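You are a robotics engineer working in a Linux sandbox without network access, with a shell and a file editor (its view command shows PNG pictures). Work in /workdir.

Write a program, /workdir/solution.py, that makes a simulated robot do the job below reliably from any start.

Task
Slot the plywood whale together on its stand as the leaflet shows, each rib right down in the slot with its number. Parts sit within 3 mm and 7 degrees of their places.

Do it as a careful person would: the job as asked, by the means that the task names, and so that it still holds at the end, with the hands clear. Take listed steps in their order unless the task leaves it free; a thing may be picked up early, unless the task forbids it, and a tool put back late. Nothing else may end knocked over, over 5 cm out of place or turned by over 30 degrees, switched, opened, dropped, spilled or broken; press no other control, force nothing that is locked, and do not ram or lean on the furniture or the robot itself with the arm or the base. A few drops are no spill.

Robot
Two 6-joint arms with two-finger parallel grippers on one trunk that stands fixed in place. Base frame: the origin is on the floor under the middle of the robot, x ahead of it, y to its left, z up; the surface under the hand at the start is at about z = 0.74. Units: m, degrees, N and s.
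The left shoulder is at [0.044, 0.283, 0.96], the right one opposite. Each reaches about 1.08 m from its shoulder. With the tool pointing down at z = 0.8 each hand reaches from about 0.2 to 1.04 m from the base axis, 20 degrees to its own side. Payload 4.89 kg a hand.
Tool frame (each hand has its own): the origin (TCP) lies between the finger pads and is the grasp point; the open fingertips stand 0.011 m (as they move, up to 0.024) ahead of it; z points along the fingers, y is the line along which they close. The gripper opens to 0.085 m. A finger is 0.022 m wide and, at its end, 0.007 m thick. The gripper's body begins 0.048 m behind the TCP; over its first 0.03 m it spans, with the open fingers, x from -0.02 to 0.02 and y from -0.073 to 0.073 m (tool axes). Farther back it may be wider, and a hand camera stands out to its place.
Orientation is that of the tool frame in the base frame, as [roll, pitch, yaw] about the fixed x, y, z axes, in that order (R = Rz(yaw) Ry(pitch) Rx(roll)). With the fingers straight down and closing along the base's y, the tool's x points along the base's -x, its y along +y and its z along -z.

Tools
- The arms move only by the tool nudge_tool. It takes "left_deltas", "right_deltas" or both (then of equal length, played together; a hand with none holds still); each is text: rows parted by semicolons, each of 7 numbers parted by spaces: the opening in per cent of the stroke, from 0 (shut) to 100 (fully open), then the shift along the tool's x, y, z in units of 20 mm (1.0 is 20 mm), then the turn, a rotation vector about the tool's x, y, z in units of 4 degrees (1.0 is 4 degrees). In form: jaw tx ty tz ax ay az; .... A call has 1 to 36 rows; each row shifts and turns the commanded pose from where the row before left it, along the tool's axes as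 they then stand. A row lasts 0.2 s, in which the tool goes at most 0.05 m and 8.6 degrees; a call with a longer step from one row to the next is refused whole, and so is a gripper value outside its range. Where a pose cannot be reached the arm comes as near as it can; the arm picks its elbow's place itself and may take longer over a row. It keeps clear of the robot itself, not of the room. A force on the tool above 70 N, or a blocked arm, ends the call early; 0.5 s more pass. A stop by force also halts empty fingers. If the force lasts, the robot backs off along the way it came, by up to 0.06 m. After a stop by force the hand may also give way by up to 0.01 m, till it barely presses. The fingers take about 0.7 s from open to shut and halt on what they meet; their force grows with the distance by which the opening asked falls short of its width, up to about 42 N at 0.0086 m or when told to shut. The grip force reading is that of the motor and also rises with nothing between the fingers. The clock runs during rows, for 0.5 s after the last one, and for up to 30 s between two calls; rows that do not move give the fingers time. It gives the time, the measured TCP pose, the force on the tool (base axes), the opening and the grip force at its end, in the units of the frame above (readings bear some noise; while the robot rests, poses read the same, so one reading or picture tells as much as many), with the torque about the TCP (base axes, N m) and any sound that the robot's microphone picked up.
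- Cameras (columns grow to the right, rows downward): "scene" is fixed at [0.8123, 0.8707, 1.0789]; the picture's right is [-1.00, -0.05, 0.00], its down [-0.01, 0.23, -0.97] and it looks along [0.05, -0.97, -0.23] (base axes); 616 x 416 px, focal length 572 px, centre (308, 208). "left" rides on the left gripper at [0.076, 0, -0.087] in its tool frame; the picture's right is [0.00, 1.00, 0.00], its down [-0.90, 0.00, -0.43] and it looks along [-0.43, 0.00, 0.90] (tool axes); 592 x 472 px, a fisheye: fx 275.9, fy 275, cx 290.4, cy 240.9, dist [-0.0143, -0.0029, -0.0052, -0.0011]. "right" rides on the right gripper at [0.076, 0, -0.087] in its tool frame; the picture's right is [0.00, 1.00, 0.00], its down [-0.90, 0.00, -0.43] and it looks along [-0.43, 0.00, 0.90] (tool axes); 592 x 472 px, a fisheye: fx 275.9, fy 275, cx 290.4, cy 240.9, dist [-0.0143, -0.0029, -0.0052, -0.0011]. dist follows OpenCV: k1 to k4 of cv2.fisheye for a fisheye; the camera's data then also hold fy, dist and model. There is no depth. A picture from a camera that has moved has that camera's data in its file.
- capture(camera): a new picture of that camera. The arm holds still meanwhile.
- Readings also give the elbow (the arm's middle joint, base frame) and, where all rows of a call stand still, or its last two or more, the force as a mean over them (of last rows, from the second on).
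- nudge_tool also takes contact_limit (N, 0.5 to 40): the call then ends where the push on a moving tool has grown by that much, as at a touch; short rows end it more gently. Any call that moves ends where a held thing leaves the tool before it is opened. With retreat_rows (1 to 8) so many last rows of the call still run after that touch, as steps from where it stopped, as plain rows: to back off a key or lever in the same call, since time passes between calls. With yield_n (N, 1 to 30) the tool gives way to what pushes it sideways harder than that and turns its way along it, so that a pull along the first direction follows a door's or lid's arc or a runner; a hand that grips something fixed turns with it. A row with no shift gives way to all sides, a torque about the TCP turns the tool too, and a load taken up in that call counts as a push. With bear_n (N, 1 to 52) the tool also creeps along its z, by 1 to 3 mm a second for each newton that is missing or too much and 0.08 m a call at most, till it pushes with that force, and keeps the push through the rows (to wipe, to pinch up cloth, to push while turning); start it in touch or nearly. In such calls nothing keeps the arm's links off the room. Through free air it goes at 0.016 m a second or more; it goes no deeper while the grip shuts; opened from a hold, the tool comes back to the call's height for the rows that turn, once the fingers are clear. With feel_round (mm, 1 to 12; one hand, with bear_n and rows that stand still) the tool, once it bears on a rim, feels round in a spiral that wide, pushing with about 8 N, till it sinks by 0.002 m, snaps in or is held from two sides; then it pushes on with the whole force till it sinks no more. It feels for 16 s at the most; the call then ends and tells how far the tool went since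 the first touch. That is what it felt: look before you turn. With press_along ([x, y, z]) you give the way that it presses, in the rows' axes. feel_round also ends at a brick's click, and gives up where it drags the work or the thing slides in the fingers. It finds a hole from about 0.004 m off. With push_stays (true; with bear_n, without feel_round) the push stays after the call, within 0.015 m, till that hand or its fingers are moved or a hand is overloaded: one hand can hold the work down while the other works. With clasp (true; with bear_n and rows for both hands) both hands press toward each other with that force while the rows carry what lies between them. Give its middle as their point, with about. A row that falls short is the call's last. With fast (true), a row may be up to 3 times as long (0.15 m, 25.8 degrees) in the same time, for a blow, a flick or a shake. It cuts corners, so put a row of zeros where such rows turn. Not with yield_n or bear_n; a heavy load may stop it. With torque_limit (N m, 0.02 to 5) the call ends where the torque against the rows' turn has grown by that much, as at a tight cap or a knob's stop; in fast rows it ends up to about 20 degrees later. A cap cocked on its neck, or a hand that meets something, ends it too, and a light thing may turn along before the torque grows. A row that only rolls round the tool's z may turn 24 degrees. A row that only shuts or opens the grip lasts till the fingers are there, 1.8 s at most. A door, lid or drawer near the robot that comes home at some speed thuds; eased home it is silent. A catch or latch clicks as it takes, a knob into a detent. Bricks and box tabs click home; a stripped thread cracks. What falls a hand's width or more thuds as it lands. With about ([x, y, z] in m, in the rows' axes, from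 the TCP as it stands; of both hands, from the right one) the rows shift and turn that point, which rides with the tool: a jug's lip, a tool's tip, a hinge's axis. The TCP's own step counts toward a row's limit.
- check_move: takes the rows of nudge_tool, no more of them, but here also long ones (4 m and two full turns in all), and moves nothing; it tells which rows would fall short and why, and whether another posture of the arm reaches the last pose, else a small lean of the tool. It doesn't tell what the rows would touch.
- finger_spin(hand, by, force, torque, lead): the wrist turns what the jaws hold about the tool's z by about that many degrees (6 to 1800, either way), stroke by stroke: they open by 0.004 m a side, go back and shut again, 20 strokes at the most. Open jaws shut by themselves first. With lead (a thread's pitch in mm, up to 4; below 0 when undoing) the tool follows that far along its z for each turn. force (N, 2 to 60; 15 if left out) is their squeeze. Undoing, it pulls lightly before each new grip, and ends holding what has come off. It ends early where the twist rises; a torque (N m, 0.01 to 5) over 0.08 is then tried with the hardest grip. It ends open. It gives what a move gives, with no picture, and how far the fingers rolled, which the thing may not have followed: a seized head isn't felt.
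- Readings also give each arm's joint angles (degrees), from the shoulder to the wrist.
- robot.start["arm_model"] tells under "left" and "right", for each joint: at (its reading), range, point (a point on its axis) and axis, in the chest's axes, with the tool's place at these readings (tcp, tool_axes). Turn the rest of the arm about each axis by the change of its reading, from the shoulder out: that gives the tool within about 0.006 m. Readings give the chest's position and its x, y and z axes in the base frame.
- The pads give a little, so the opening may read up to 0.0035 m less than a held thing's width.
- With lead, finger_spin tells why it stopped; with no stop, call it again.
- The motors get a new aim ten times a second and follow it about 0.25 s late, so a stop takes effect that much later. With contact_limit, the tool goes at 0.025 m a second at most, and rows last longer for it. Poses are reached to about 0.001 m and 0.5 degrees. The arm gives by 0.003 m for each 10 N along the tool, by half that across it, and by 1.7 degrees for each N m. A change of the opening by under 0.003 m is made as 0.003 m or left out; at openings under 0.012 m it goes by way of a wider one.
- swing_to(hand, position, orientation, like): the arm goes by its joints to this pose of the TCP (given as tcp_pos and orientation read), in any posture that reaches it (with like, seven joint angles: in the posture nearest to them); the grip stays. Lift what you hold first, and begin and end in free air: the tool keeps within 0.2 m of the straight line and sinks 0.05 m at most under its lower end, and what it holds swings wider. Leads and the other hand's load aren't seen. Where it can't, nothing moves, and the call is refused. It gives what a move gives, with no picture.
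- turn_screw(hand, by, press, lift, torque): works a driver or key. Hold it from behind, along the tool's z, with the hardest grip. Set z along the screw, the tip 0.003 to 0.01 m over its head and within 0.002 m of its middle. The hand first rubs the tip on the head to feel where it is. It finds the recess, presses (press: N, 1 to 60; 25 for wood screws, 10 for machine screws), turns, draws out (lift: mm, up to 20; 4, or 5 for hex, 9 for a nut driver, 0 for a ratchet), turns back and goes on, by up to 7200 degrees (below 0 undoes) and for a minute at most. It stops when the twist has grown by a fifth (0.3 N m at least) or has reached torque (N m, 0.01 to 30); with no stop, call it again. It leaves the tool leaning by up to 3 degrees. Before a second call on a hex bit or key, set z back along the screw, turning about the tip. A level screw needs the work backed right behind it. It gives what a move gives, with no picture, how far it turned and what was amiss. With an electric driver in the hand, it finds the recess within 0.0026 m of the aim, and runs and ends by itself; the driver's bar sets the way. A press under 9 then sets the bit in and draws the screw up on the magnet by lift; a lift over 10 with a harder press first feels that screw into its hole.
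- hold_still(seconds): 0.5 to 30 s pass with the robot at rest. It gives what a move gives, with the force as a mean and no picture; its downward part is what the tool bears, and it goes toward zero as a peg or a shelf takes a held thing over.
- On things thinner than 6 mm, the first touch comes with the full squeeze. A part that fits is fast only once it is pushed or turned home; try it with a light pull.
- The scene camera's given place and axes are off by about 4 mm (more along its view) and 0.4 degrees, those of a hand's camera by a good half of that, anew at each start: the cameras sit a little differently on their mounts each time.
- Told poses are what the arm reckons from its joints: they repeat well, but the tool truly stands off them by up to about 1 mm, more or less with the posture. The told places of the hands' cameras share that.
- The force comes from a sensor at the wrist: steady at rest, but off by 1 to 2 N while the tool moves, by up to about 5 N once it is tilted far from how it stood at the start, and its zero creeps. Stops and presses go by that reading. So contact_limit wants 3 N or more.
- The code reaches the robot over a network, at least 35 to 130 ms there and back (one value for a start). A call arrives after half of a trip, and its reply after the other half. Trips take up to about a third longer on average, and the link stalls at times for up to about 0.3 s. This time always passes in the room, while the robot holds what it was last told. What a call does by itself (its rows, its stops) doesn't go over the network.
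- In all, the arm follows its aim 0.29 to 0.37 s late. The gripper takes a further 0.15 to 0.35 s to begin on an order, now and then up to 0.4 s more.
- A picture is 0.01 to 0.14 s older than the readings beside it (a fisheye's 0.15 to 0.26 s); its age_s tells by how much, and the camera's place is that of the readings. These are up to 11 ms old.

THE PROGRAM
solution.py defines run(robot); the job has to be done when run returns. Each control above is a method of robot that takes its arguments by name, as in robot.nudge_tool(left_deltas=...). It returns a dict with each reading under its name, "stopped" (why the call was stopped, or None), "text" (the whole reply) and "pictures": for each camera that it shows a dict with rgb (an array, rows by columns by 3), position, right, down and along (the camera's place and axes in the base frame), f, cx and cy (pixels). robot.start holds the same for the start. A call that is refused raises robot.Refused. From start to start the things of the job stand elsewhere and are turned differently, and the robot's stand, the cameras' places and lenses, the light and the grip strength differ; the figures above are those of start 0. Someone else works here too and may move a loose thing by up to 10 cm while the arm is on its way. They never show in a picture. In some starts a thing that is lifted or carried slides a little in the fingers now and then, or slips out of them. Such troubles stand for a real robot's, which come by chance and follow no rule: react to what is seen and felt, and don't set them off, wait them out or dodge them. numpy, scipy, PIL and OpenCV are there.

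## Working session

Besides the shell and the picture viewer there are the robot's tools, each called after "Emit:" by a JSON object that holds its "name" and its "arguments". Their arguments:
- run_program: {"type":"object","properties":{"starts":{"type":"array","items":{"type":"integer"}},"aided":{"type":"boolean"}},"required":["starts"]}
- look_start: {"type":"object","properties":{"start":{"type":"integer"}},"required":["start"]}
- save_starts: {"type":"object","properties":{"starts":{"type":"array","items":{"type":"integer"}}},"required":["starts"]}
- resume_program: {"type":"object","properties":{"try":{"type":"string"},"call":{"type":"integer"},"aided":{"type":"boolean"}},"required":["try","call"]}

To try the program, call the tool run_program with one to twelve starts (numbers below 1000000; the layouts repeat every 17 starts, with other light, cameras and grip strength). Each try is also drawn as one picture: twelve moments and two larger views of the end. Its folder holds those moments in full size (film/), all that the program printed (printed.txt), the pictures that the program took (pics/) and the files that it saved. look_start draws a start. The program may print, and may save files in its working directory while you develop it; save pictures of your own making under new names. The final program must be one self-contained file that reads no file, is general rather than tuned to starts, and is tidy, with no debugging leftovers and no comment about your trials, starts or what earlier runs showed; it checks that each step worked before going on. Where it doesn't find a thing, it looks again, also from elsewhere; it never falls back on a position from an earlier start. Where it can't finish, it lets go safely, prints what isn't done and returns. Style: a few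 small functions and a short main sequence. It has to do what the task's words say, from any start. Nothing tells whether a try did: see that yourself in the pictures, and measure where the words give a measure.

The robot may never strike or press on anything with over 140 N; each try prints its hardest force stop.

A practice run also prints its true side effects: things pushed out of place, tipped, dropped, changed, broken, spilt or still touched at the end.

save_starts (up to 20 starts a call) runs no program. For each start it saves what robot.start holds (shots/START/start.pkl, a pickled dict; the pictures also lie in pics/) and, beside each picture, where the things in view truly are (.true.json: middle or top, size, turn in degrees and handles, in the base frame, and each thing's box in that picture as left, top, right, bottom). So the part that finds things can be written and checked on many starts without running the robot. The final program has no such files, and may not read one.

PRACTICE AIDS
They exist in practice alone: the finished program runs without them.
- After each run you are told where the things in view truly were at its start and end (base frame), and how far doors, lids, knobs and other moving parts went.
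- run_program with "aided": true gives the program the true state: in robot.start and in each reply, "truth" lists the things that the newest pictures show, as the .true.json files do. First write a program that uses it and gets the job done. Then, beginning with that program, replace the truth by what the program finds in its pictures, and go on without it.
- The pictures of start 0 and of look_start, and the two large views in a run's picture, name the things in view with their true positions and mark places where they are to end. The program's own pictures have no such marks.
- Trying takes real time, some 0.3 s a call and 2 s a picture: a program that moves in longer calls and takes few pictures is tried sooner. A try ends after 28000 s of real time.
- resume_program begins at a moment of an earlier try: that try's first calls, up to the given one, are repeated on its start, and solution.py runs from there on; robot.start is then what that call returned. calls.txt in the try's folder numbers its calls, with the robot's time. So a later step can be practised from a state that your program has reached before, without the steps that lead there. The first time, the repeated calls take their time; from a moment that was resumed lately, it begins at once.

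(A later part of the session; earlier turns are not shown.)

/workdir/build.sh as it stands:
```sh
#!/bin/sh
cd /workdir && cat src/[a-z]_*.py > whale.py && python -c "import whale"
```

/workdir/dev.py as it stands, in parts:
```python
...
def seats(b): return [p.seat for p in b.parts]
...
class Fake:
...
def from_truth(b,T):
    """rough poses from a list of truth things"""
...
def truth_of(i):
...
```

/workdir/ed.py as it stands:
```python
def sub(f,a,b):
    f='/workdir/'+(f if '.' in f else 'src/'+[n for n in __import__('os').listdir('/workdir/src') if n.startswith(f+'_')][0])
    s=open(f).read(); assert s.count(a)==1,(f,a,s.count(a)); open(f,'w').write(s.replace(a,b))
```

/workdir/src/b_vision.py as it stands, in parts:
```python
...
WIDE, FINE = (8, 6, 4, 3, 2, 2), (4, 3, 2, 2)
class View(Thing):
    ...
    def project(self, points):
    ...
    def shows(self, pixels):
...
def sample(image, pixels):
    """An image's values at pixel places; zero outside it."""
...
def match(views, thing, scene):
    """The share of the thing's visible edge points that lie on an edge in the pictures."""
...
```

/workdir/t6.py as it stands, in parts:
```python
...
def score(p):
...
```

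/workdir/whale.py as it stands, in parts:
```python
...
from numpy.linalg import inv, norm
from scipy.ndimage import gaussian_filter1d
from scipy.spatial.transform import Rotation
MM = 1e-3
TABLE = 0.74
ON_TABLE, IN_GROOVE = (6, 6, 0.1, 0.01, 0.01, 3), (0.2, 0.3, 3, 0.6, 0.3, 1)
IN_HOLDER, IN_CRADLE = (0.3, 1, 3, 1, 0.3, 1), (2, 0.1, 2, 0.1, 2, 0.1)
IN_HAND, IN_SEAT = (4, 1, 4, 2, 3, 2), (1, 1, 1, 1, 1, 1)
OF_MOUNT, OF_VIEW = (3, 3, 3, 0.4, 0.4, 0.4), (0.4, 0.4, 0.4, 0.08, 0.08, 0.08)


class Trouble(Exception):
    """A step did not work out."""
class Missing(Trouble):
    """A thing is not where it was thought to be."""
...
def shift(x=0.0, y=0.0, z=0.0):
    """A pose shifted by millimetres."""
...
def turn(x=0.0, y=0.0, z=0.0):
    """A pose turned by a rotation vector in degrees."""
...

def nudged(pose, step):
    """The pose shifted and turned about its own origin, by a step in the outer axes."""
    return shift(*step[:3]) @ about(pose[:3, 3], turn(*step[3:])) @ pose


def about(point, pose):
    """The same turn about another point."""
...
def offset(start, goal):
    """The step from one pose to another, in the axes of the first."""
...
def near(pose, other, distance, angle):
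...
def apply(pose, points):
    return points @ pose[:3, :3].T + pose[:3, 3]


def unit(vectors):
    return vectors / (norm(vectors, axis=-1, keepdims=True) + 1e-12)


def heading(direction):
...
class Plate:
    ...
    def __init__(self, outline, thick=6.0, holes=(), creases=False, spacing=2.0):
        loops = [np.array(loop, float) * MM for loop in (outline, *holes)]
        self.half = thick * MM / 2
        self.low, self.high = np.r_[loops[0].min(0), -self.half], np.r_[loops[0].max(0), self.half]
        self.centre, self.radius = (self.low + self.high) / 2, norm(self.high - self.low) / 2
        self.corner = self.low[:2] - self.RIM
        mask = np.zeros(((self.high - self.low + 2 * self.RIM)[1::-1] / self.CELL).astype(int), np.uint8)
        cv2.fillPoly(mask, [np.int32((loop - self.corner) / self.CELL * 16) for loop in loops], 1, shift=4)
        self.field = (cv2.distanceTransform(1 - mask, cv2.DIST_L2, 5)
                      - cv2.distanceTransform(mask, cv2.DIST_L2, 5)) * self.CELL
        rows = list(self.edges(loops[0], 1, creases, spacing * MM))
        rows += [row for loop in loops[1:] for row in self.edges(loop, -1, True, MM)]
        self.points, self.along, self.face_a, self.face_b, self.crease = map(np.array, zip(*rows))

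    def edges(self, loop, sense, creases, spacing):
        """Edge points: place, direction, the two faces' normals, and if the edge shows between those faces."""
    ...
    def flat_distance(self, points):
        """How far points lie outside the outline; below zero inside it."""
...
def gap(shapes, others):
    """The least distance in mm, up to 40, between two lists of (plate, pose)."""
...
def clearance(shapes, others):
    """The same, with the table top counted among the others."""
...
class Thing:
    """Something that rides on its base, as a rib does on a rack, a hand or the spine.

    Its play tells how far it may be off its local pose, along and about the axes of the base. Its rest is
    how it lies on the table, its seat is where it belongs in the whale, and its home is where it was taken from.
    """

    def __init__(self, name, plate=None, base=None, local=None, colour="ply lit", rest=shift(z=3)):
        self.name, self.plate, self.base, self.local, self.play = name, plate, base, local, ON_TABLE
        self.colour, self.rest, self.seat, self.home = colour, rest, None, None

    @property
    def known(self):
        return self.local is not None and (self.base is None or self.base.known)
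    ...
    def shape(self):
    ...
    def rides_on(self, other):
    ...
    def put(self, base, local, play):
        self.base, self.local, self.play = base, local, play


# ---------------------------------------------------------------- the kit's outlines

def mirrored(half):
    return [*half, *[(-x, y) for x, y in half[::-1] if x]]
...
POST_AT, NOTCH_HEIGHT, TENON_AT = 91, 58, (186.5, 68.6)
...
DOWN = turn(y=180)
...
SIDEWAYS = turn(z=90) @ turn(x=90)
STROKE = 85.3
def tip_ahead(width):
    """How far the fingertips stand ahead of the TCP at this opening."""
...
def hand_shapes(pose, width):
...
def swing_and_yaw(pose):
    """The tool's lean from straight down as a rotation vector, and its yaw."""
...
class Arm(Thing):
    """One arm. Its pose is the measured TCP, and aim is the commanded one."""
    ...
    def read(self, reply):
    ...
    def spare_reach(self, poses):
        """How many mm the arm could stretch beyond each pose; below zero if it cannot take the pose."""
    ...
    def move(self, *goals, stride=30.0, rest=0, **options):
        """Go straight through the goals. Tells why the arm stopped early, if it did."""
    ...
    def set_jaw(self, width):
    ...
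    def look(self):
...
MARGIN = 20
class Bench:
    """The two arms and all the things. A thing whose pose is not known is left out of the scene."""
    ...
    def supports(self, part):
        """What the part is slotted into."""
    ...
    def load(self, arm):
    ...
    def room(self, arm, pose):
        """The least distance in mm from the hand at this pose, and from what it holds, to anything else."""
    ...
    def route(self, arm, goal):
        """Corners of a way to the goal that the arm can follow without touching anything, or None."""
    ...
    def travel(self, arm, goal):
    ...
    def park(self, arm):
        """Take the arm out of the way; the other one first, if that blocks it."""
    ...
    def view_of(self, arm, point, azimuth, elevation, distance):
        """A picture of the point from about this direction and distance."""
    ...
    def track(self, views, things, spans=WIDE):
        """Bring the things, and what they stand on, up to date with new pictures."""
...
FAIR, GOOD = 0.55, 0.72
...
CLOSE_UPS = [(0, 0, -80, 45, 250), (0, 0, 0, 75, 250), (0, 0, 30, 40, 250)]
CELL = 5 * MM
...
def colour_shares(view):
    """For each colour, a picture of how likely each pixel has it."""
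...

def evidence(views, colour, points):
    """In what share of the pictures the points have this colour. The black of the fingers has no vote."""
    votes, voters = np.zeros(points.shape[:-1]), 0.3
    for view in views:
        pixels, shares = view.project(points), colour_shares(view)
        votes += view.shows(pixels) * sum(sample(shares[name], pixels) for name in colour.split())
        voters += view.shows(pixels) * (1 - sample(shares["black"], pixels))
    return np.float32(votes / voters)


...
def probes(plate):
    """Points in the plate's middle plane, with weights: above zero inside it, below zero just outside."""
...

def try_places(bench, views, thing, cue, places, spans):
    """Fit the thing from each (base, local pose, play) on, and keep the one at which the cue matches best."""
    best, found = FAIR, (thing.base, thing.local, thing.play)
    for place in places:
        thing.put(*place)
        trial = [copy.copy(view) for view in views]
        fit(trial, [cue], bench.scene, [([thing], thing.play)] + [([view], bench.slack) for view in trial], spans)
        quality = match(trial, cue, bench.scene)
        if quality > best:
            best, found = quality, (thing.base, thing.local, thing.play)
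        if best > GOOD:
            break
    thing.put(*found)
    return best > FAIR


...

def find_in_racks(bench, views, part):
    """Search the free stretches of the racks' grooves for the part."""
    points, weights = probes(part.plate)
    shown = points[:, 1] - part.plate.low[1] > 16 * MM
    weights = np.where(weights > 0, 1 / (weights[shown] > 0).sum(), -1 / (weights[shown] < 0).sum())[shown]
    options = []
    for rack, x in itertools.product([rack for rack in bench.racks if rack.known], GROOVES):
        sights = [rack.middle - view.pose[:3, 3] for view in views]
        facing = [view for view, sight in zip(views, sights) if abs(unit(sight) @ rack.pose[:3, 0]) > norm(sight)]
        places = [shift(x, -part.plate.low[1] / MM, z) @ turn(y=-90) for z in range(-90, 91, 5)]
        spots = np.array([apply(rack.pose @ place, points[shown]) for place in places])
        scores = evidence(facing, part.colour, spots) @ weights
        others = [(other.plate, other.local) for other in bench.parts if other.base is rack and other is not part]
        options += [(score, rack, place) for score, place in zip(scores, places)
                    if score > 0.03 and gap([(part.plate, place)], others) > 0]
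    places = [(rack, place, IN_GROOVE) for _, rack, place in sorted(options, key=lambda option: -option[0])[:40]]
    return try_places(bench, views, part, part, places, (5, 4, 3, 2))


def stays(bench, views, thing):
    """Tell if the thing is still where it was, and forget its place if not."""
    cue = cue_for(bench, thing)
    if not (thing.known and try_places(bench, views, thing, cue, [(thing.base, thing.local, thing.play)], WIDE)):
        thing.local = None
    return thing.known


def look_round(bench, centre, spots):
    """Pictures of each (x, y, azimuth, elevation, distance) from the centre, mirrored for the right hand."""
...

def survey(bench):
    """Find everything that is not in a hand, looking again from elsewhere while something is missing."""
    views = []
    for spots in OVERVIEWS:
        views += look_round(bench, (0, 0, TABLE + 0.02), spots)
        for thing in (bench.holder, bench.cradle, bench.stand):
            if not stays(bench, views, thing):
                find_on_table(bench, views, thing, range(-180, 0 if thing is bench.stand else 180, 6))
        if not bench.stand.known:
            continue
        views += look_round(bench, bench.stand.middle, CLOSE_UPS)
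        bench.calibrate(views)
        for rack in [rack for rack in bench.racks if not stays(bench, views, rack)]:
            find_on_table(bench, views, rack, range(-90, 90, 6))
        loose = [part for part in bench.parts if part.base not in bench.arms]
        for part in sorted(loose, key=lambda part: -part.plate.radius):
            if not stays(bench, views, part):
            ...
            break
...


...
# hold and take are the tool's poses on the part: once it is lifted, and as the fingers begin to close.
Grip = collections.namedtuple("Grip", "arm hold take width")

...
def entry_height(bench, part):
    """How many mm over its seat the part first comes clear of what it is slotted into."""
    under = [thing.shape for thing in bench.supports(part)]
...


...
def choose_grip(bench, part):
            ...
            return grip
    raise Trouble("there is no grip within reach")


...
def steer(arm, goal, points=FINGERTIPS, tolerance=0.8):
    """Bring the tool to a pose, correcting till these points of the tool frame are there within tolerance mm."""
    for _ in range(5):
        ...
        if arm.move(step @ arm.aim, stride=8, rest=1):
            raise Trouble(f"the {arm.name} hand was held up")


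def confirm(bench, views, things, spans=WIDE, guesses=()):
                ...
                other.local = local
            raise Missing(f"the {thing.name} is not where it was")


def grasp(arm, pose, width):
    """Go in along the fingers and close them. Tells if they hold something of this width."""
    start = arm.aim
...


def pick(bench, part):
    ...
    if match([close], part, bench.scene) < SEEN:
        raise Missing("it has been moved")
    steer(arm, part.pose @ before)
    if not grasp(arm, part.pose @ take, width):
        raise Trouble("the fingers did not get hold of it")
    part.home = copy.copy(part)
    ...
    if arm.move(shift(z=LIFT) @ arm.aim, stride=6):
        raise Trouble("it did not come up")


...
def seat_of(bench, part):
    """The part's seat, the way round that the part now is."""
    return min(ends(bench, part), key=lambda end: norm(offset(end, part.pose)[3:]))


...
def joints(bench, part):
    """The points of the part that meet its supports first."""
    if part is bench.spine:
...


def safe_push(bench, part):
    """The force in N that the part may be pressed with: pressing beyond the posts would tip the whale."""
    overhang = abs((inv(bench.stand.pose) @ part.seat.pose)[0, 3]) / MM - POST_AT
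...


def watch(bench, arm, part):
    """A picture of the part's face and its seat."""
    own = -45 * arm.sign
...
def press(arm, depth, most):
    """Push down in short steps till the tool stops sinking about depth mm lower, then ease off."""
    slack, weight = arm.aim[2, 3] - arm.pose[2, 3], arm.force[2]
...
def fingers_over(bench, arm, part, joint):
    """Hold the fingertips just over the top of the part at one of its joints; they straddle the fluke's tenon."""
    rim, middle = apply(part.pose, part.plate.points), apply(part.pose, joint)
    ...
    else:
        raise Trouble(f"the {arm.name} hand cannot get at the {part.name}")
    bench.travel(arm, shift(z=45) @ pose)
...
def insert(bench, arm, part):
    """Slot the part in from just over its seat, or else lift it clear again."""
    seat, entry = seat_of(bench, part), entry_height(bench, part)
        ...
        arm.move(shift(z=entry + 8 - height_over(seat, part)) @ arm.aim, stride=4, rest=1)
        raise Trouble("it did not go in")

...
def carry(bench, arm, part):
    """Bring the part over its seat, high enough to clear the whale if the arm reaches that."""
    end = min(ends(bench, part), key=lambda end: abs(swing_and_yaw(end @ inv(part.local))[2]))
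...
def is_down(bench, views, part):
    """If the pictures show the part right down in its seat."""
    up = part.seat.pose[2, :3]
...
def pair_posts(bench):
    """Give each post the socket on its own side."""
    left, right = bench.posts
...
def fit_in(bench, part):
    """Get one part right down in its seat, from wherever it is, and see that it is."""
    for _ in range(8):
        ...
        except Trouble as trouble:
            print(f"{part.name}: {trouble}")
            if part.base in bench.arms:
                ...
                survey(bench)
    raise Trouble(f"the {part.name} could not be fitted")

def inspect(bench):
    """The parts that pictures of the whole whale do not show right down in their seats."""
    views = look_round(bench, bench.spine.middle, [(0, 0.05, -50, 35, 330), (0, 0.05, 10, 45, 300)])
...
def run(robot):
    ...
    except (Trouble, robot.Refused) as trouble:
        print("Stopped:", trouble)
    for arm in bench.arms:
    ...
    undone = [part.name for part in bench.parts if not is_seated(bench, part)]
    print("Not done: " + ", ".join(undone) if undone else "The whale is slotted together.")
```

```bash
cd /workdir; mkdir -p old/c5 && cp src/*.py old/c5/ && python - <<'E'
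from ed import sub
# ---- geometry
sub('a','from scipy.ndimage import gaussian_filter1d','from scipy.ndimage import gaussian_filter1d, map_coordinates')
sub('a','''IN_HAND, IN_SEAT = (4, 1, 4, 2, 3, 2), (1, 1, 1, 1, 1, 1)
''','''IN_HAND, IN_SEAT, ASTRAY = (4, 1, 4, 2, 3, 2), (1, 1, 1, 1, 1, 1), (4, 4, 4, 5, 5, 5)
''')
sub('a','''OF_MOUNT, OF_VIEW = (3, 3, 3, 0.4, 0.4, 0.4), (0.4, 0.4, 0.4, 0.08, 0.08, 0.08)
''','''OF_MOUNT, OF_VIEW = (3, 3, 3, 0.4, 0.4, 0.4), (0.4, 0.4, 0.4, 0.08, 0.08, 0.08)
RANDOM = np.random.default_rng(0)
''')
sub('a','''def nudged(pose, step):
    """The pose shifted and turned about its own origin, by a step in the outer axes."""
    return shift(*step[:3]) @ about(pose[:3, 3], turn(*step[3:])) @ pose
''','''def nudged(poses, steps):
    """One or many poses shifted and turned about their own origins, by steps in the outer axes."""
    poses = poses + np.zeros((*steps.shape[:-1], 4, 4))
    poses[..., :3, :3] = Rotation.from_rotvec(steps[..., 3:], degrees=True).as_matrix() @ poses[..., :3, :3]
    poses[..., :3, 3] += steps[..., :3] * MM
    return poses
''')
sub('a','''    return points @ pose[:3, :3].T + pose[:3, 3]
''','''    return points @ pose[:3, :3].T + pose[:3, 3]


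def apply_each(poses, points):
    return points @ poses[:, :3, :3].swapaxes(1, 2) + poses[:, None, :3, 3]
''')
sub('a','''        rows = list(self.edges(''','''        self.balance = np.r_[np.argwhere(mask).mean(0)[::-1] * self.CELL + self.corner, 0]
        rows = list(self.edges(''')
sub('a','''    Its play tells how far it may be off its local pose, along and about the axes of the base. Its rest is
    how it lies on the table, its seat is where it belongs in the whale, and its home is where it was taken from.
''','''    Its play tells how far it may be off its local pose, along and about the axes of the base. Its rest is
    how it lies on the table, its seat is where it belongs in the whale, and its home is where it was laid out.
''')
sub('a','''        self.colour, self.rest, self.seat, self.home = colour, rest, None, None
''','''        self.colour, self.rest, self.seat, self.home, self.last_seen = colour, rest, None, None, None
''')
sub('a','''        self.base, self.local, self.play = base, local, play

''','''        self.base, self.local, self.play = base, local, play

    def forget(self):
        self.last_seen, self.local = self.middle if self.known else self.last_seen, None

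''')
# ---- vision
s=open('src/b_vision.py').read()
s+='''

def sketch(views, plate, poses):
    """A quick measure, for each of many poses, of how well the plate's outline lies on edges in the pictures."""
    few, total = slice(None, None, len(plate.points) // 150 | 1), 0
    for view in views:
        sight = unit((inv(poses) @ view.pose[:, 3])[:, None, :3] - plate.points[few])
        outline = (sight * plate.face_a[few]).sum(2) * (sight * plate.face_b[few]).sum(2) < 0
        across = unit(np.cross(plate.along[few], sight)) * 1.2 * MM
        a, b = (sample(view.rgb, view.project(apply_each(poses, plate.points[few] + side))) for side in (across, -across))
        total += (outline * (1 - 20 / (norm(a - b, axis=2) + 20))).sum(1) / outline.sum(1)
    return total / len(views)


def climb(score, poses, count, spreads):
    """Improve the best of many poses by random steps of these spreads. Gives them back, the best first."""
    poses = poses[np.argsort(-score(poses))[:count]]
    best = score(poses)
    for spread in spreads:
        trials = nudged(poses, RANDOM.normal(size=(len(poses), 6)) * spread)
        scores = score(trials)
        better = scores > best
        poses[better], best[better] = trials[better], scores[better]
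    return poses[np.argsort(-best)]


def distinct(poses, count):
    kept = []
    for pose in poses:
        if len(kept) < count and not any(near(pose, other, 3, 5) for other in kept):
            kept.append(pose)
    return kept
'''
open('src/b_vision.py','w').write(s)
# ---- finding
sub('e','''def evidence(views, colour, points):
    """In what share of the pictures the points have this colour. The black of the fingers has no vote."""
    votes, voters = np.zeros(points.shape[:-1]), 0.3
    for view in views:
        pixels, shares = view.project(points), colour_shares(view)
        votes += view.shows(pixels) * sum(sample(shares[name], pixels) for name in colour.split())
        voters += view.shows(pixels) * (1 - sample(shares["black"], pixels))
    return np.float32(votes / voters)
''','''def evidence(views, colour, points, ignored=()):
    """In what share of the pictures the points have this colour. Black fingers and ignored things have no vote."""
    votes, voters = np.zeros(points.shape[:-1]), 0.3
    for view in views:
        shares, free = colour_shares(view), np.ones(view.rgb.shape[:2], np.float32)
        for thing in ignored:
            outline = np.int32(view.project(apply(thing.pose, thing.plate.points)).round())
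            cv2.polylines(cv2.fillPoly(free, [outline], 0), [outline], True, 0, 3)
        pixels = view.project(points)
        shown = view.shows(pixels)
        votes += shown * sample(free * sum(shares[name] for name in colour.split()), pixels)
        voters += shown * sample(free * (1 - shares["black"]), pixels)
    return np.float32(votes / voters)
''')
sub('e','''def try_places(bench, views, thing, cue, places, spans):
    """Fit the thing from each (base, local pose, play) on, and keep the one at which the cue matches best."""
    best, found = FAIR, (thing.base, thing.local, thing.play)
''','''def try_places(bench, views, thing, cue, places, spans, least=FAIR):
    """Fit the thing from each (base, local pose, play) on, and keep the one at which the cue matches best."""
    best, found = least, (thing.base, thing.local, thing.play)
''')
sub('e','''        if best > GOOD:
            break
    thing.put(*found)
    return best > FAIR
''','''            if best > GOOD:
                break
    thing.put(*found)
    return best > least
''')
sub('e','''def stays(bench, views, thing):''','''def find_astray(bench, views, part):
    """Search the space round the part's last place for it, however it may lie or lean."""
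    corner = np.r_[(bench.stand.middle if part.last_seen is None else part.last_seen)[:2] - 60 * CELL, TABLE]
    cells = corner + np.mgrid[:120, :120, :36].transpose(1, 2, 3, 0) * CELL
    cloud = evidence(views, part.colour, cells, [thing for thing in bench.scene if thing.colour == part.colour])
    (points, weights), odds = probes(part.plate), np.float64(cloud.ravel()) ** 6 + 1e-12

    def filling(poses):
        return 3 * weights[::3] @ map_coordinates(cloud, ((apply_each(poses, points[::3]) - corner) / CELL).T, order=1)

    angles = RANDOM.uniform(-180, 180, (12000, 3))
    angles[::2, 1] = RANDOM.choice([0, 180], 6000)
    seeds = np.tile(np.eye(4), (12000, 1, 1))
    seeds[:, :3, :3] = Rotation.from_euler("zxz", angles, degrees=True).as_matrix()
    seeds[:, :3, 3] = RANDOM.choice(cells.reshape(-1, 3), 12000, p=odds / odds.sum()) - seeds[:, :3, :3] @ part.plate.balance
    stride = np.repeat([1, np.degrees(MM / part.plate.radius) * 1.5], 3)
    rough = climb(filling, seeds, 400, np.outer(np.geomspace(10, 1, 150), stride))
    views = sorted(views, key=lambda view: norm(apply(inv(view.pose), rough[0, :3, 3]) - [0, 0, 0.15]))[:8]
    fine = climb(lambda poses: sketch(views, part.plate, poses) + 0.3 * filling(poses), rough, 120,
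                 np.outer(np.geomspace(3, 0.4, 90), stride))
    return try_places(bench, views, part, part, [(None, pose, ASTRAY) for pose in distinct(fine, 6)], FINE)


def find_slipped(bench, views, part, slip):
    """Tell if the pictures show the part better at another pose, about as far off as slip, and take that one."""
    seeds = nudged(part.local, RANDOM.normal(size=(3000, 6)) * slip)
    poses = climb(lambda poses: sketch(views, part.plate, part.base.pose @ poses), seeds, 40,
                  np.outer(np.geomspace(0.2, 0.03, 40), slip))
    places = [(part.base, pose, part.play) for pose in distinct(poses, 3) if not near(pose, part.local, 1.5, 2)]
    return try_places(bench, views, part, part, places, FINE, match(views, part, bench.scene) + 0.04)


def stays(bench, views, thing):''')
sub('e','''        thing.local = None
''','''        thing.forget()
''')
sub('e','''def survey(bench):
    """Find everything that is not in a hand, looking again from elsewhere while something is missing."""
''','''def survey(bench, focus):
    """Find everything that is not in a hand, looking again from elsewhere while something is missing.

    The close-ups are of the place where the focus was last seen, or else of the stand.
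    """
''')
sub('e','''        views += look_round(bench, bench.stand.middle, CLOSE_UPS)
''','''        centre = bench.stand.middle if focus.known or focus.last_seen is None else focus.last_seen
        views += look_round(bench, (*centre[:2], TABLE + 0.012), CLOSE_UPS)
''')
sub('e','''                find_in_racks(bench, views, part)
        if all''','''                find_in_racks(bench, views, part)
        for part in loose:
            if not part.known:
                find_astray(bench, views, part)
        if all''')
E
cat > src/f_grip.py <<'E'


# ---------------------------------------------------------------- choosing a grip

FLIP = turn(y=180)
LIFT, WIDER = 24, 22
FROM_ABOVE, FROM_ELSEWHERE = range(-60, 61, 10), range(70, 291, 10)

# hold and take are the tool's poses on the part: once it is lifted, and as the fingers begin to close.
Grip = collections.namedtuple("Grip", "arm hold take width")


@functools.lru_cache(None)
def face_grips(plate, tilts):
    """Ways to hold a plate by its faces, so many degrees off its top: merit, hold, width, and the contact's middle."""
    pad = np.array(list(itertools.product(range(-10, 11, 2), [0], range(-13, 24, 2)))) * MM
    rim, grips = plate.points * [1, 1, 0] / MM, []
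    for tilt in tilts:
        slant = turn(z=tilt) @ turn(x=90)
        across, _, deep = (rim @ slant[:3, :3]).T
        for aside in np.arange(across.min() - 3, across.max() + 3, 2 + plate.radius // 0.04):
            first = deep[abs(across - aside) < 11].min()
            for depth in (11, 14, 17, 20, 24, 28, 34):
                hold = slant @ shift(aside, 0, first + depth - 24)
                spots = apply(hold, pad)
                spots = spots[plate.flat_distance(spots) < 0]
                if len(spots) > 18:
                    lever = abs(spots[:, 0].mean() - plate.balance[0]) / plate.radius
                    grips.append((2 * np.log(len(spots)) - min(abs(tilt), 70) / 25 - 4 * lever, hold, 6, spots.mean(0)))
    return grips


def edge_grip(plate, line, tilt):
    """The same for a grip on a plate's edges, or None if the plate would slip out.

    The lowest corners of the fingers close along the y axis of the pose named line.
    """
    tips = line @ turn(y=tilt) @ DOWN @ shift(11 * np.sign(tilt))
    points = apply(inv(tips), plate.points) / MM
    covered = (abs(points[:, 0]) < 11) & (points[:, 2] < 0.1)
    if not covered.any():
        return None
    (across, span, _), facing = points[covered].T, plate.face_b[covered] @ tips[:3, 1]
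    a, b, width = span < span.min() + 0.8, span > span.max() - 0.8, np.ptp(span)
    overlap = min(across[a].max() - across[b].min(), across[b].max() - across[a].min())
    square = min(-facing[a].min(), facing[b].max())
    if overlap < 0 or square < 0.83 or not 12 < width < STROKE - 4:
        return None
    lever = abs(apply(inv(line), plate.balance)[0]) / plate.radius
    hold = tips @ shift(0, span.min() + width / 2, -tip_ahead(width))
    return min(overlap, 8) / 4 + 10 * square - 5 * lever - abs(tilt) / 25 - max(width - 70, 0) / 8, hold, width, np.zeros(3)


@functools.lru_cache(None)
def edge_grips(plate):
    """Ways to take a lying plate by its edges, with the fingertips as low as its underside."""
    grips = []
    for yaw, face in itertools.product(range(0, 180, 6), (np.eye(4), FLIP)):
        across = plate.points @ (face @ turn(z=yaw))[:3, 0] / MM
        for aside in np.arange(round(across.min() / 3), across.max() / 3) * 3:
            line = face @ turn(z=yaw) @ shift(aside, 0, -3)
            grips += [grip for tilt in range(-45, 46, 15) if (grip := edge_grip(plate, line, tilt))]
    return grips


def firm_grips(bench, part):
    """The grips in which the part can be pushed home: for the fluke, square between its leading edge and its notch."""
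    if part is not bench.fluke:
        return face_grips(part.plate, FROM_ABOVE)
    return [(depth / 3, *edge_grip(part.plate, face @ shift(z=-depth), 0)[1:])
            for depth in (3, 5, 7.5) for face in (np.eye(4), FLIP)]


def ends(bench, part):
    """The poses in which the part is right: all but the spine are the same from either face."""
    return [part.seat.pose] if part is bench.spine else [part.seat.pose, part.seat.pose @ FLIP]


def entry_height(bench, part):
    """How many mm over its seat the part first comes clear of what it is slotted into."""
    under = [thing.shape for thing in bench.supports(part)]
    return next(mm for mm in range(8, 150) if gap([(part.plate, shift(z=mm) @ part.seat.pose)], under) > 1) - 1


def reachable_grips(bench, part, grips, goals):
    """Grips with which a free arm can take the part and bring it to one of the goals, the best first, with the goal.

    To reach further the hand may lean; an upright part then swings between the fingers as it leaves its groove.
    """
    merits, holds, widths, contacts = map(np.array, zip(*grips))
    leans = [0] if part.play is not IN_GROOVE and part.play is not IN_HOLDER else [0, 3, -3, 6, -6, 9, -9, 12, -12, 15, -15]
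    takes = np.array([turn(x=lean) @ holds for lean in leans])
    takes[..., :3, 3] += [contacts - apply(turn(x=lean), contacts) for lean in leans]
    free, options = [arm for arm in bench.arms if not bench.load(arm)], []
    for arm, roll, goal in itertools.product(free, (np.eye(4), turn(z=180)), goals):
        taken, brought = part.pose @ takes @ roll, goal @ holds @ roll
        spare = np.minimum(arm.spare_reach(shift(z=LIFT / 2) @ taken), arm.spare_reach(brought))
        across = max(0, -arm.sign * part.pose[1, 3])
        value = merits - np.abs(leans)[:, None] / 6 + np.sqrt(spare.clip(0, 30)) / 2 - 15 * across
        value += np.minimum(brought[:, 1, 1] - (-0.6 if part is bench.spine else 0.4), 0) * 4
        value[(spare < 3) | (taken[..., 2, 2] > -0.45) | (brought[:, 2, 2] > -0.45)] = -np.inf
        options += [(value[k, n], Grip(arm, holds[n] @ roll, takes[k, n] @ roll, widths[n]), goal)
                    for n, k in enumerate(value.argmax(0)) if value[k, n] > -np.inf]
    return [(grip, goal) for _, grip, goal in sorted(options, key=lambda option: -option[0])]


def clear_at(pose, width, others, least=1.8):
    """If the hand can come to this pose along its fingers, and keep this far from the other shapes."""
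    return all(clearance(hand_shapes(pose @ shift(z=-mm), width), others) > least for mm in (0, 20, 45))


def choose_grip(bench, part, final=True):
    """The best grip that serves to seat the part, or if not final, merely to lift it. None if there is none."""
    others = [thing.shape for thing in bench.scene if thing is not part]
    giver = hand_shapes(part.base.pose, part.base.width) if part.base in bench.arms else []
    hover = shift(z=entry_height(bench, part) + 10)
    grips = firm_grips(bench, part) if final else [
        *edge_grips(part.plate), *face_grips(part.plate, FROM_ABOVE), *face_grips(part.plate, FROM_ELSEWHERE)]
    for grip, goal in reachable_grips(bench, part, grips, [hover @ end for end in ends(bench, part)] if final else [part.pose]):
        # Fingers that take a lying part by its edges may touch what it lies on.
        taken = part.pose @ grip.take @ shift(z=-3 if grip.width > 10 else 0)
        if (all(clear_at(taken, width, others + giver) for width in (min(grip.width + WIDER, STROKE), grip.width))
                and clear_at(shift(z=LIFT) @ taken, grip.width, others, 5)
                and (not final or clear_at(inv(hover) @ goal @ grip.hold, grip.width + 7, others))):
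            return grip
    return None
E
cat > src/g_job.py <<'E'


# ---------------------------------------------------------------- picking

SEEN = 0.45
FINGERTIPS = np.array([[0, 0, 20 * MM]])
SLIDE = np.array([10, 0, 10, 0, 12, 0])


def steer(arm, goal, points=FINGERTIPS, tolerance=0.8):
    """Bring the tool to a pose, correcting till these points of the tool frame are there within tolerance mm."""
    for _ in range(5):
        there, here = apply(goal, points), apply(arm.pose, points)
        twist = Rotation.from_matrix(goal[:3, :3] @ arm.pose[:3, :3].T).as_rotvec(degrees=True)
        if norm((there - here)[:, :2], axis=1).max() < tolerance * MM and near(arm.pose, goal, 1.5, 0.7):
            return
        twist *= abs(twist) > (0.35, 0.35, 0.15 if len(points) > 1 else 0.35)
        step = shift(*(there - here).mean(0) / MM) @ about(here.mean(0), turn(*twist))
        if arm.move(step @ arm.aim, stride=8, rest=1):
            raise Trouble(f"the {arm.name} hand was held up")


def confirm(bench, views, things, spans=WIDE, slip=None):
    """Measure things anew. The first may have slipped by about so much; if one has gone, nothing changes."""
    before = {thing: thing.local for thing in bench.scene}
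    bench.track(views, things, spans)
    if slip is not None and find_slipped(bench, views, things[0], slip):
        bench.track(views, things, FINE)
    for thing in things:
        if match(views, thing, bench.scene) < SEEN:
            for other, local in before.items():
                other.local = local
            raise Missing(f"the {thing.name} is not where it was")


def look_over(bench, part):
    """Measure a part from its face before it is taken. Gives the pictures."""
    if part.base in bench.arms:
        giver = part.base
        views = [bench.view_of(giver.other, part.middle, 35 * giver.sign, 35, 250), giver.look()]
        confirm(bench, views, [part], slip=SLIDE)
        return views
    arm = bench.left if part.pose[1, 3] > 0 else bench.right
    bench.park(arm.other)
    facing = heading(part.pose[:3, 2] * np.sign(part.pose[0, 2])) if abs(part.pose[2, 2]) < 0.7 else 0
    views = [bench.view_of(arm, part.middle, facing, 50, 150 + 900 * part.plate.radius)]
    confirm(bench, views, [part])
    return views


def grasp(arm, pose, width):
    """Go in along the fingers and close them. Tells if they hold something of this width."""
    start = arm.aim
    arm.move(pose @ inv(arm.pose) @ start, stride=8, contact_limit=8)
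    if near(arm.pose, pose, 4, 2):
        steer(arm, pose)
        opening = arm.jaw
        arm.set_jaw(0)
        if abs(arm.width - width) < 3.5:
            return True
        arm.set_jaw(opening)
    arm.move(start, stride=8)
    return False


def release(arm, part, base, play):
    pose = part.pose
    arm.set_jaw(min(arm.width + 8, STROKE))
    part.put(base, inv(base.pose) @ pose, play)
    back = next((mm for mm in (55, 45, 35) if arm.spare_reach(arm.aim @ shift(z=-mm)) > 3), 25)
    arm.move(arm.aim @ shift(z=-back), stride=10)
    arm.jaw = STROKE


def pick(bench, part):
    """Take the part from where it stands or lies, or out of the other hand."""
    views, handed = look_over(bench, part), part.base in bench.arms
    if not (grip := choose_grip(bench, part) or choose_grip(bench, part, final=False)):
        raise Trouble("there is no grip within reach")
    arm, hold, take, width = grip
    if not handed:
        bench.park(arm.other)
    arm.jaw = min(width + WIDER, STROKE)
    before = next(take @ shift(z=-mm) for mm in range(20, 120, 4)
                  if gap(hand_shapes(take @ shift(z=-mm), 0), [(part.plate, np.eye(4))]) > 15)
    bench.travel(arm, part.pose @ before)
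    close = arm.look()
    confirm(bench, [*views, close], [part], FINE)
    if match([close], part, bench.scene) < SEEN:
        raise Missing("it has been moved")
    steer(arm, part.pose @ before)
    if not grasp(arm, part.pose @ take, width):
        raise Trouble("the fingers did not get hold of it")
    if handed:
        release(arm.other, part, arm, IN_HAND)
    part.home = part.home or copy.copy(part)
    part.put(arm, inv(hold), IN_HAND)
    lift = LIFT if bench.room(arm, shift(z=LIFT) @ arm.pose) > -1 else 4
    if arm.move(shift(z=lift) @ arm.aim, stride=6):
        raise Trouble("it did not come up")


# ---------------------------------------------------------------- changing the grip

def lower(arm, part, seat, height):
    """Lower the part by feel to this height over a pose. Tells if it got there."""
    while (start := height_over(seat, part)) > height + 0.8:
        arm.move(shift(z=height - start - 0.5) @ arm.aim, stride=2, contact_limit=5)
        if height_over(seat, part) > start - 0.7:
            return False
    return True


def height_over(seat, part):
    return (part.pose[2, 3] - seat[2, 3]) / MM


def flat_places(bench, part):
    """Places for the part to lie flat on a rack, as nearly as may be the way round that it is to sit."""
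    racks = sorted((rack for rack in bench.racks if rack.known), key=lambda rack: norm(rack.middle - part.middle))
    face = FLIP if part.pose[2, 2] < 0 else np.eye(4)
    for twist, rack in itertools.product((0, 20, -20, 40, -40, 70, -70, 110, -110), racks):
        pose = shift(*apply(rack.pose, np.array([0, 17 * MM, 0])) / MM) @ turn(z=heading(part.seat.pose[:3, 1]) - 90 + twist)
        yield Thing("place", None, rack, inv(rack.pose) @ pose @ face)


def put_down(bench, part, places):
    """Set the part down by feel at the first of the places that the hand can get to."""
    arm, others = part.base, [thing.shape for thing in bench.scene if thing is not part]
    for place in places:
        over = shift(z=LIFT) @ place.pose @ inv(part.local)
        if (arm.spare_reach(shift(z=20) @ over) > 10 and clear_at(over, arm.width + 8, others, 15)
                and bench.route(arm, shift(z=20) @ over)):
            bench.travel(arm, shift(z=20) @ over)
            steer(arm, over)
            lower(arm, part, place.pose, 0)
            release(arm, part, place.base, ASTRAY)
            part.put(place.base, place.local, place.play if place is part.home else ASTRAY)
            return
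    raise Trouble("there is no place to put it down")


def hold_out(bench, part):
    """Turn the part so that the other hand can take it from above with a grip that serves to seat it."""
    arm, now = part.base, part.base.pose
    for yaw, lean, face, height in itertools.product((60, 35, 85, 10), (30, 0, -30), (np.eye(4), FLIP), (930, 980)):
        middle = shift(700, 120 * arm.sign, height) @ turn(z=-yaw * arm.sign) @ turn(y=lean)
        goal = middle @ SIDEWAYS @ face @ shift(*-part.plate.centre / MM) @ inv(part.local)
        if goal[2, 2] < 0.05 and goal[1, 2] * arm.sign < 0.1 and arm.spare_reach(goal) > 10 and bench.route(arm, goal):
            arm.local = goal
            grip, arm.local = choose_grip(bench, part), now
            if grip:
                return bench.travel(arm, goal)
    raise Trouble("there is no way to hand it over")


def regrip(bench, part):
    bench.park(part.base.other)
    if part is bench.fluke:
        put_down(bench, part, flat_places(bench, part))
    else:
        hold_out(bench, part)
    pick(bench, part)


def seating_pose(bench, part):
    """The tool's pose with the part, as it is now held, in its seat."""
    poses = [end @ inv(part.local) for end in ends(bench, part)]
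    return min(poses, key=lambda pose: norm(swing_and_yaw(pose)))


def is_held_right(bench, part):
    """If the grip is one in which the part can be pushed home."""
    arm, pose = part.base, seating_pose(bench, part)
    firm = np.trace(abs(part.local[:3, :3])) > 2.97 if part is bench.fluke else abs(part.local[1, 2]) > 0.95
    others = [thing.shape for thing in bench.scene if thing is not part]
    return (firm and arm.spare_reach(shift(z=entry_height(bench, part) + 5) @ pose) > 0
            and clear_at(shift(z=6) @ pose, arm.width + 7, others, 0))


# ---------------------------------------------------------------- slotting in

SWEEPS = [(1, 0), (-1, 0), (1, 1), (-1, -1), (-1, 1.6), (1, -1.6)]


def seat_of(bench, part):
    """The part's seat, the way round that the part now is."""
    return min(ends(bench, part), key=lambda end: norm(offset(end, part.pose)[3:]))


def joints(bench, part):
    """The points of the part that meet its supports first."""
    if part is bench.spine:
        return np.array([[-POST_AT * MM, 0, 0], [POST_AT * MM, 0, 0]])
    return np.array([[0, 0 if part is bench.fluke else part.plate.low[1], 0]])


def safe_push(bench, part):
    """The force in N that the part may be pressed with: pressing beyond the posts would tip the whale."""
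    overhang = abs((inv(bench.stand.pose) @ part.seat.pose)[0, 3]) / MM - POST_AT
    return 250 / max(overhang, 10)


def watch(bench, arm, part):
    """A picture of the part's face and its seat."""
    own = -45 * arm.sign
    facing = (heading(part.seat.pose[:3, 1 if part is bench.fluke else 2]) - own + 90) % 180 - 90 + own
    point = part.seat.pose[:3, 3] + [0, 0, 0.03]
    return bench.view_of(arm, point, facing + np.clip(own - facing, -20, 20), 30, 200 + 600 * part.plate.radius)


def bear_down(arm, force, aside=(0, 0, 0), rest=5, **options):
    """Press straight down with this force, while moving aside by so many mm."""
    down = (-arm.pose[2, :3]).tolist()
    arm.move(shift(*aside) @ arm.aim, stride=0.5, rest=rest, bear_n=force, press_along=down, **options)
    arm.aim = arm.pose


def press(arm, depth, most):
    """Push down in short steps till the tool stops sinking about depth mm lower, then ease off."""
    slack, weight = arm.aim[2, 3] - arm.pose[2, 3], arm.force[2]
    bottom, last = arm.pose[2, 3] - depth * MM, np.inf
    while arm.force[2] - weight < most:
        height = (arm.pose[2, 3] - bottom) / MM
        if height < -1 or height < 1.2 and last - height < 0.25:
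            break
        last = height
        if arm.move(shift(z=-2.5) @ arm.aim, stride=2.5, rest=2):
            break
    arm.move(shift(z=(arm.pose[2, 3] + slack - arm.aim[2, 3]) / MM) @ arm.aim, stride=5)


@contextlib.contextmanager
def fingers_over(bench, arm, part, joint):
    """Hold the fingertips just over the top of the part at one of its joints; they straddle the fluke's tenon."""
    rim, middle = apply(part.pose, part.plate.points), apply(part.pose, joint)
    top = shift(*middle[:2] / MM, rim[norm((rim - middle)[:, :2], axis=1) < 9 * MM, 2].max() / MM + 6)
    arm.jaw = 24 if part is bench.fluke else 0
    for tilt, yaw in itertools.product((0, 20, -20, 40, -40), (90, 0, 180)):
        tips = top @ turn(z=heading(bench.stand.pose[:3, 0]) + yaw) @ turn(y=tilt) @ DOWN
        pose = tips @ shift(11 * np.sign(tilt), 0, -tip_ahead(arm.jaw))
        if arm.spare_reach(shift(z=60) @ pose) > 5 and bench.room(arm, pose) > 1 and bench.route(arm, shift(z=45) @ pose):
            break
    else:
        raise Trouble(f"the {arm.name} hand cannot get at the {part.name}")
    bench.travel(arm, shift(z=45) @ pose)
    arm.move(pose, stride=10, rest=1)
    try:
        yield
    finally:
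        arm.move(shift(z=60) @ arm.aim, stride=10, rest=1)
        arm.aim, arm.jaw = arm.pose, STROKE


@contextlib.contextmanager
def steadied(bench, arm, part, force):
    """Bear on the whale's other end with this arm, if pressing on the part with such a force could tip it."""
    if safe_push(bench, part) >= force:
        yield
        return
    with fingers_over(bench, arm, bench.ribs[8 if part is bench.spout else 2], np.zeros(3)):
        bear_down(arm, 20, push_stays=True)
        yield


def sweep(arm, part, seat, entry):
    """Draw the fluke across its tenon under a light push till it drops on, trying either way and a little turned."""
    for way, twist in SWEEPS:
        across = seat[:3, 0] * way
        start = shift(*3 * across) @ shift(z=entry + 3) @ seat @ turn(z=twist)
        steer(arm, start @ inv(part.local), apply(part.local, np.zeros((1, 3))), 0.45)
        bear_down(arm, 4, rest=8)
        top = height_over(seat, part)
        for _ in range(8):
            bear_down(arm, 4, -1.5 * across, rest=1)
            if height_over(seat, part) < top - 2:
                bear_down(arm, 4, seat[:3, 0] * -offset(seat, part.pose)[0], rest=4)
                bear_down(arm, 10, rest=8)
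                break
        if height_over(seat, part) < entry - 8:
            return
        arm.move(shift(z=entry + 5 - height_over(seat, part)) @ arm.aim, stride=3, rest=1)


def insert(bench, arm, part, force):
    """Slot the part in from just over its seat, or else lift it clear again."""
    seat, entry = seat_of(bench, part), entry_height(bench, part)
    if part is bench.fluke:
        sweep(arm, part, seat, entry)
    else:
        steer(arm, shift(z=entry + 2) @ seat @ inv(part.local), apply(part.local, joints(bench, part)), 0.45)
        if not lower(arm, part, seat, entry - 7) and part in bench.posts:
            bear_down(arm, 6, feel_round=3)
    if height_over(seat, part) < entry - 6:
        lower(arm, part, seat, 4)
        press(arm, height_over(seat, part), force)
    if height_over(seat, part) > entry - 9:
        arm.move(shift(z=entry + 8 - height_over(seat, part)) @ arm.aim, stride=4, rest=1)
        raise Trouble("it did not go in")


def carry(bench, arm, part):
    """Bring the part over its seat, high enough to clear the whale if the arm reaches that."""
    seated, entry = seating_pose(bench, part), entry_height(bench, part)
    top = max(apply(thing.pose, thing.plate.points)[:, 2].max() for thing in bench.scene if thing.rides_on(bench.stand))
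    clear = (top - apply(seated @ part.local, part.plate.points)[:, 2].min()) / MM + 10
    hovers = [shift(z=height) @ seated for height in np.linspace(max(clear, entry + 30), entry + 8, 6)]
    hover = next((hover for hover in hovers if arm.spare_reach(hover) > 5), hovers[-1])
    if bench.room(arm, arm.pose) < MARGIN and norm((hover - arm.pose)[:2, 3]) < 15 * MM:
        steer(arm, hover, tolerance=3)
    else:
        bench.travel(arm, hover)


def place(bench, part):
    """Put the part in its seat. Gives pictures of it there."""
    arm, things = part.base, [part, *bench.supports(part)]
    carry(bench, arm, part)
    confirm(bench, [watch(bench, arm.other, part), arm.look()], things, slip=SLIDE)
    if not is_held_right(bench, part):
        raise Trouble("it has slid in the fingers")
    steer(arm, shift(z=entry_height(bench, part) + 5) @ seating_pose(bench, part), tolerance=3)
    confirm(bench, [arm.other.look(), arm.look()], things, FINE, SLIDE)
    force = 15 if part is bench.fluke else safe_push(bench, part)
    with steadied(bench, arm.other, part, force):
        insert(bench, arm, part, force)
        release(arm, part, part.seat, IN_SEAT)
    return [watch(bench, arm.other, part) if part is bench.fluke else arm.other.look(), arm.look()]


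def is_seated(bench, part):
    return part.known and part.base is part.seat and near(part.pose, shift(z=-1) @ seat_of(bench, part), 3, 5)


def is_down(bench, views, part):
    """If the pictures show the part right down in its seat."""
    confirm(bench, views, [part, *bench.supports(part)], FINE, np.r_[8 * part.seat.pose[2, :3], 1, 1, 1])
    return is_seated(bench, part)


def push_home(bench, part):
    """Press on the top of the part. Tells if the fingers went as low as they do on a seated one."""
    arm = bench.left if part.pose[1, 3] > 0 else bench.right
    bench.park(arm.other)
    force, left = max(safe_push(bench, part), 18), 0
    with steadied(bench, arm.other, part, force):
        for joint in joints(bench, part):
            depth = 6 + (apply(part.pose, joint) - apply(seat_of(bench, part), joint))[2] / MM
            with fingers_over(bench, arm, part, joint):
                bottom = arm.pose[2, 3] / MM - depth
                press(arm, depth, force)
                left = max(left, abs(arm.pose[2, 3] / MM - bottom))
    part.local = inv(part.seat.pose) @ shift(z=left * (left > 1.5)) @ seat_of(bench, part)
    return left <= 1.5


# ---------------------------------------------------------------- the job

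def pair_posts(bench):
    """Give each post the socket on its own side."""
    left, right = bench.posts
    if left.known and left.pose[1, 3] < 0:
        left.seat, right.seat = right.seat, left.seat


def advance(bench, part):
    """Take the next step with the part. Tells if it is right down in its seat."""
    if part.base is part.seat:
        views = [watch(bench, arm, part) for arm in bench.arms]
    elif part.base not in bench.arms:
        return pick(bench, part)
    elif not is_held_right(bench, part):
        return regrip(bench, part)
    else:
        views = place(bench, part)
    return is_down(bench, views, part) or push_home(bench, part)


def recover(bench, part, trouble):
    """Feel if the hand still holds the part, and look round if something has gone from its place."""
    print(f"{part.name}: {trouble}")
    if part.base in bench.arms:
        part.base.set_jaw(0)
        if part.base.width < 3:
            part.forget()
            part.base = None
    if isinstance(trouble, Missing) or not part.known:
        survey(bench, part)


def fit_in(bench, part):
    """Get one part right down in its seat, from wherever it is, and see that it is."""
    for _ in range(12):
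        if not part.known:
            raise Trouble(f"the {part.name} is nowhere to be seen")
        try:
            if advance(bench, part):
                return
        except Trouble as trouble:
            recover(bench, part, trouble)
    raise Trouble(f"the {part.name} could not be fitted")


def inspect(bench):
    """The parts that pictures of the whole whale do not show right down in their seats."""
    views = look_round(bench, bench.spine.middle, [(0, 0.05, -50, 35, 330), (0, 0.05, 10, 45, 300)])
    bench.track(views, bench.parts, FINE)
    return [part for part in bench.parts if match(views, part, bench.scene) < SEEN or not is_seated(bench, part)]


def withdraw(bench, arm):
    """Put down what the hand still holds, and take the hand clear."""
    if part := bench.load(arm):
        put_down(bench, part, [part.home, *flat_places(bench, part)])
    bench.park(arm)


def run(robot):
    bench = Bench(robot)
    doubtful = bench.parts
    try:
        survey(bench, bench.stand)
        pair_posts(bench)
        for _ in range(3):
            for part in doubtful:
                fit_in(bench, part)
            if not (doubtful := inspect(bench)):
                break
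    except (Trouble, robot.Refused) as trouble:
        print("Stopped:", trouble)
    for arm in bench.arms:
        with contextlib.suppress(Trouble, robot.Refused):
            withdraw(bench, arm)
    undone = [part.name for part in bench.parts if not is_seated(bench, part)]
    print("Not done: " + ", ".join(undone) if undone else "The whale is slotted together.")
E
./build.sh; cat det.py | head -30
```

```text
from col import *
tp=W.match;OUT=[]
def m(*a): r=tp(*a);OUT.append(r);return r
W.match=m
def tell():
    s='%d:%.2f/%.2f'%(len(OUT),max(OUT or [0]),max([x for x in OUT if x<max(OUT)-.2] or [0]));OUT.clear();return s
for n in sys.argv[1:]:
    R=Run('runs/014_start'+n if len(n)<3 else n);V=[R.view(i) for i in ((0,1,2,4,5,6) if len(n)<3 else range(12))];T=R.log[0]['truth'];b=Bench(Fake());t0=time.time();out=[]
    for v in V: v.camera=getattr(b,v.side).camera
    b.left.robot.last={'truth':T}
    for t in (b.holder,b.cradle,b.stand,*b.racks):
        if t is b.racks[0]: b.calibrate(V)
        ok=find_on_table(b,V if t in b.racks else V[:6],t,range(-180, 0 if t in (b.stand, *b.racks) else 180, 6));out.append(t.name[0]+tell())
    for p in sorted(b.parts,key=lambda p:-p.plate.radius):
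        if p.local is None: find_in_racks(b,V,p);out.append(tell())
    ref=Bench(Fake());from_truth(ref,T)
    err=[min(norm(p.middle-q.middle) for q in allthings(ref) if q.name==p.name or q.name[:4]=='post'==p.name[:4])*1e3 if p.known else 999 for p in allthings(b)]
    print(n,*out,'\n   worst %.1f %s'%(max(err),allthings(b)[np.argmax(err)].name),'%.0fs'%(time.time()-t0),flush=True)
```

```bash
cd /workdir; python - <<'E'
from ed import sub
sub('f','''    leans = [0] if part.play is not IN_GROOVE and part.play is not IN_HOLDER else [0, 3, -3, 6, -6, 9, -9, 12, -12, 15, -15]
''','''    in_groove = part.base in (*bench.racks, bench.holder) and widths.max() < 10
    leans = [0, 3, -3, 6, -6, 9, -9, 12, -12, 15, -15] if in_groove else [0]
''')
sub('g','''    return min(poses, key=lambda pose: norm(swing_and_yaw(pose)))''','''    return min(poses, key=lambda pose: (part.base.spare_reach(pose) < 0, norm(swing_and_yaw(pose))))''')
E
./build.sh
cat > t2.py <<'E'
from dev import *
import ang
for i in map(int,sys.argv[1:]):
    b=Bench(Fake());from_truth(b,truth_of(i));t=time.time();ang.setup(b);out=[]
    for p in b.parts:
        if os.environ.get('ONLY') and p.name not in os.environ['ONLY'].split(','): p.base,p.local=p.seat,np.eye(4);continue
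        out.append(ang.do(b,p))
    print('%2d'%i,' '.join(out),round(time.time()-t),flush=True)
E
cat > ang.py <<'E'
"""dry run of the planner"""
from dev import *
OUT=[]
def fake_move(a,*g,**k):
    if g: a.aim=a.local=g[-1]
    if a.jaw or not B[0].load(a): a.width=a.jaw
W.Arm.move=fake_move;W.Arm.look=lambda s:None
W.confirm=lambda *a,**k:None;W.match=lambda *a:1
def grasp(arm,pose,width): arm.local=arm.aim=pose;arm.width=width;arm.jaw=0;return True
W.grasp=grasp
def insert(b,arm,p,f): arm.local=arm.aim=W.seat_of(b,p)@inv(p.local)
W.insert=insert;W.bear_down=lambda *a,**k:None
cg=W.choose_grip
def choose(b,p,final=True):
    g=cg(b,p,final)
    if g and sys._getframe(1).f_code.co_name=='pick':
        s=swing_and_yaw(p.pose@g.take);lean=norm(offset(g.hold,g.take)[3:])
        OUT.append(g.arm.name[0]+'%d'%round(norm(s[:2]))+('/%d'%round(lean) if lean>.1 else '')+('' if final else '(w%.0f cl%.0f yaw%.0f sp%.0f)'%(g.width,heading(g.hold[:3,1]),s[2],g.arm.spare_reach(p.pose@g.take))))
    return g
W.choose_grip=choose
def setup(b):
    B[0]=b;pair_posts(b)
    for a in b.arms: a.local=a.aim=a.berth
def do(b,p):
    OUT.clear()
    try:
        for k in range(5):
            if W.advance(b,p): break
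        else: OUT.append('LOOP')
    except Trouble as e: OUT.append('!%s'%e)
    p.base,p.local=p.seat,np.eye(4)
    return '>'.join(OUT)
E
(python t2.py 0 1 2 3 4 5 6 7 8 > o1.txt 2>&1 &  python t2.py 9 10 11 12 13 14 15 16 > o2.txt 2>&1; wait); cat o1.txt o2.txt | cut -c1-250
```

```text
 0 l0 r0 l36 l0 r0 r0 l0 r20 l10 r0 l10 r0 l20 l0 r0 53
 1 l0 r0 r33 l0 r0 r0 l0 r0 l10 r0 l20 r0 r10 l0 r0 56
 2 l0 r0 l36 l0 r10 r0 l0 r10 l10 r0 l20 r0 l20 l0 r30(w42 cl-114 yaw36 sp24)>r0 48
 3 l0 r0 r28/15 l0 r0 r0 l0 r0 l0 r0 l0 r0 l10 l0 r0 54
 4 l10 r0 r20/15 l10 r10 r0 l20 r0 l20 r0 l20 r0 l20 l10 r45(w41 cl120 yaw-46 sp11)>r0 61
 5 l0 r0 l14/12 l0 r20 r10 l0 r0 l0 r0 l0 r0 l10 l0 r0 51
 6 l0 r0 l36 l0 r0 r0 l0 r0 l10 r0 l20 r0 r10 l0 r0 60
 7 l0 r0 l12/12 l0 r0 r0 l0 r0 l0 r0 l0 r0 l10 l0 r0 53
 8 l0 r0 l16/15 l0 r30 r20 l0 r10 l0 r0 l0 r0 l10 l0 r30(w41 cl-120 yaw54 sp29)>r0 48
 9 l0 r0 l20/12 l0 r0 r0 l0 r0 l0 r0 l0 r0 l10 l0 r15(w42 cl-114 yaw67 sp28)>r0 58
10 l0 r0 l36 l0 r0 r0 l0 r0 l0 r0 l20 r0 l20 l0 r0 58
11 l0 r0 l9/6 l0 r0 r0 l0 r10 l0 r0 l0 r0 l10 l0 r45(w42 cl126 yaw-31 sp6)>r0 60
12 l10 r0 r28/15 l10 r10 r10 l20 r10 l30 r0 l40 r0 r10 l10 r45(w41 cl-120 yaw54 sp6)>r0 47
13 l0 r0 r28/15 l0 r10 r10 l10 r20 l10 r0 l20 r0 l20 l0 r0 48
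14 l0 r0 l10/9 l0 r10 r10 l0 r10 l0 r0 l0 r0 l10 l0 r0 54
15 l0 r0 l30/15 l0 r30 r20 l0 r10 l0 r0 l0 r0 l10 l0 r0 47
16 l0 r0 l15/15 l0 r30 r20 l0 r10 l0 r0 l10 r0 l10 l0 r15(w42 cl-114 yaw61 sp16)>r0(w43 cl108 yaw-55 sp127)>r0 45
```

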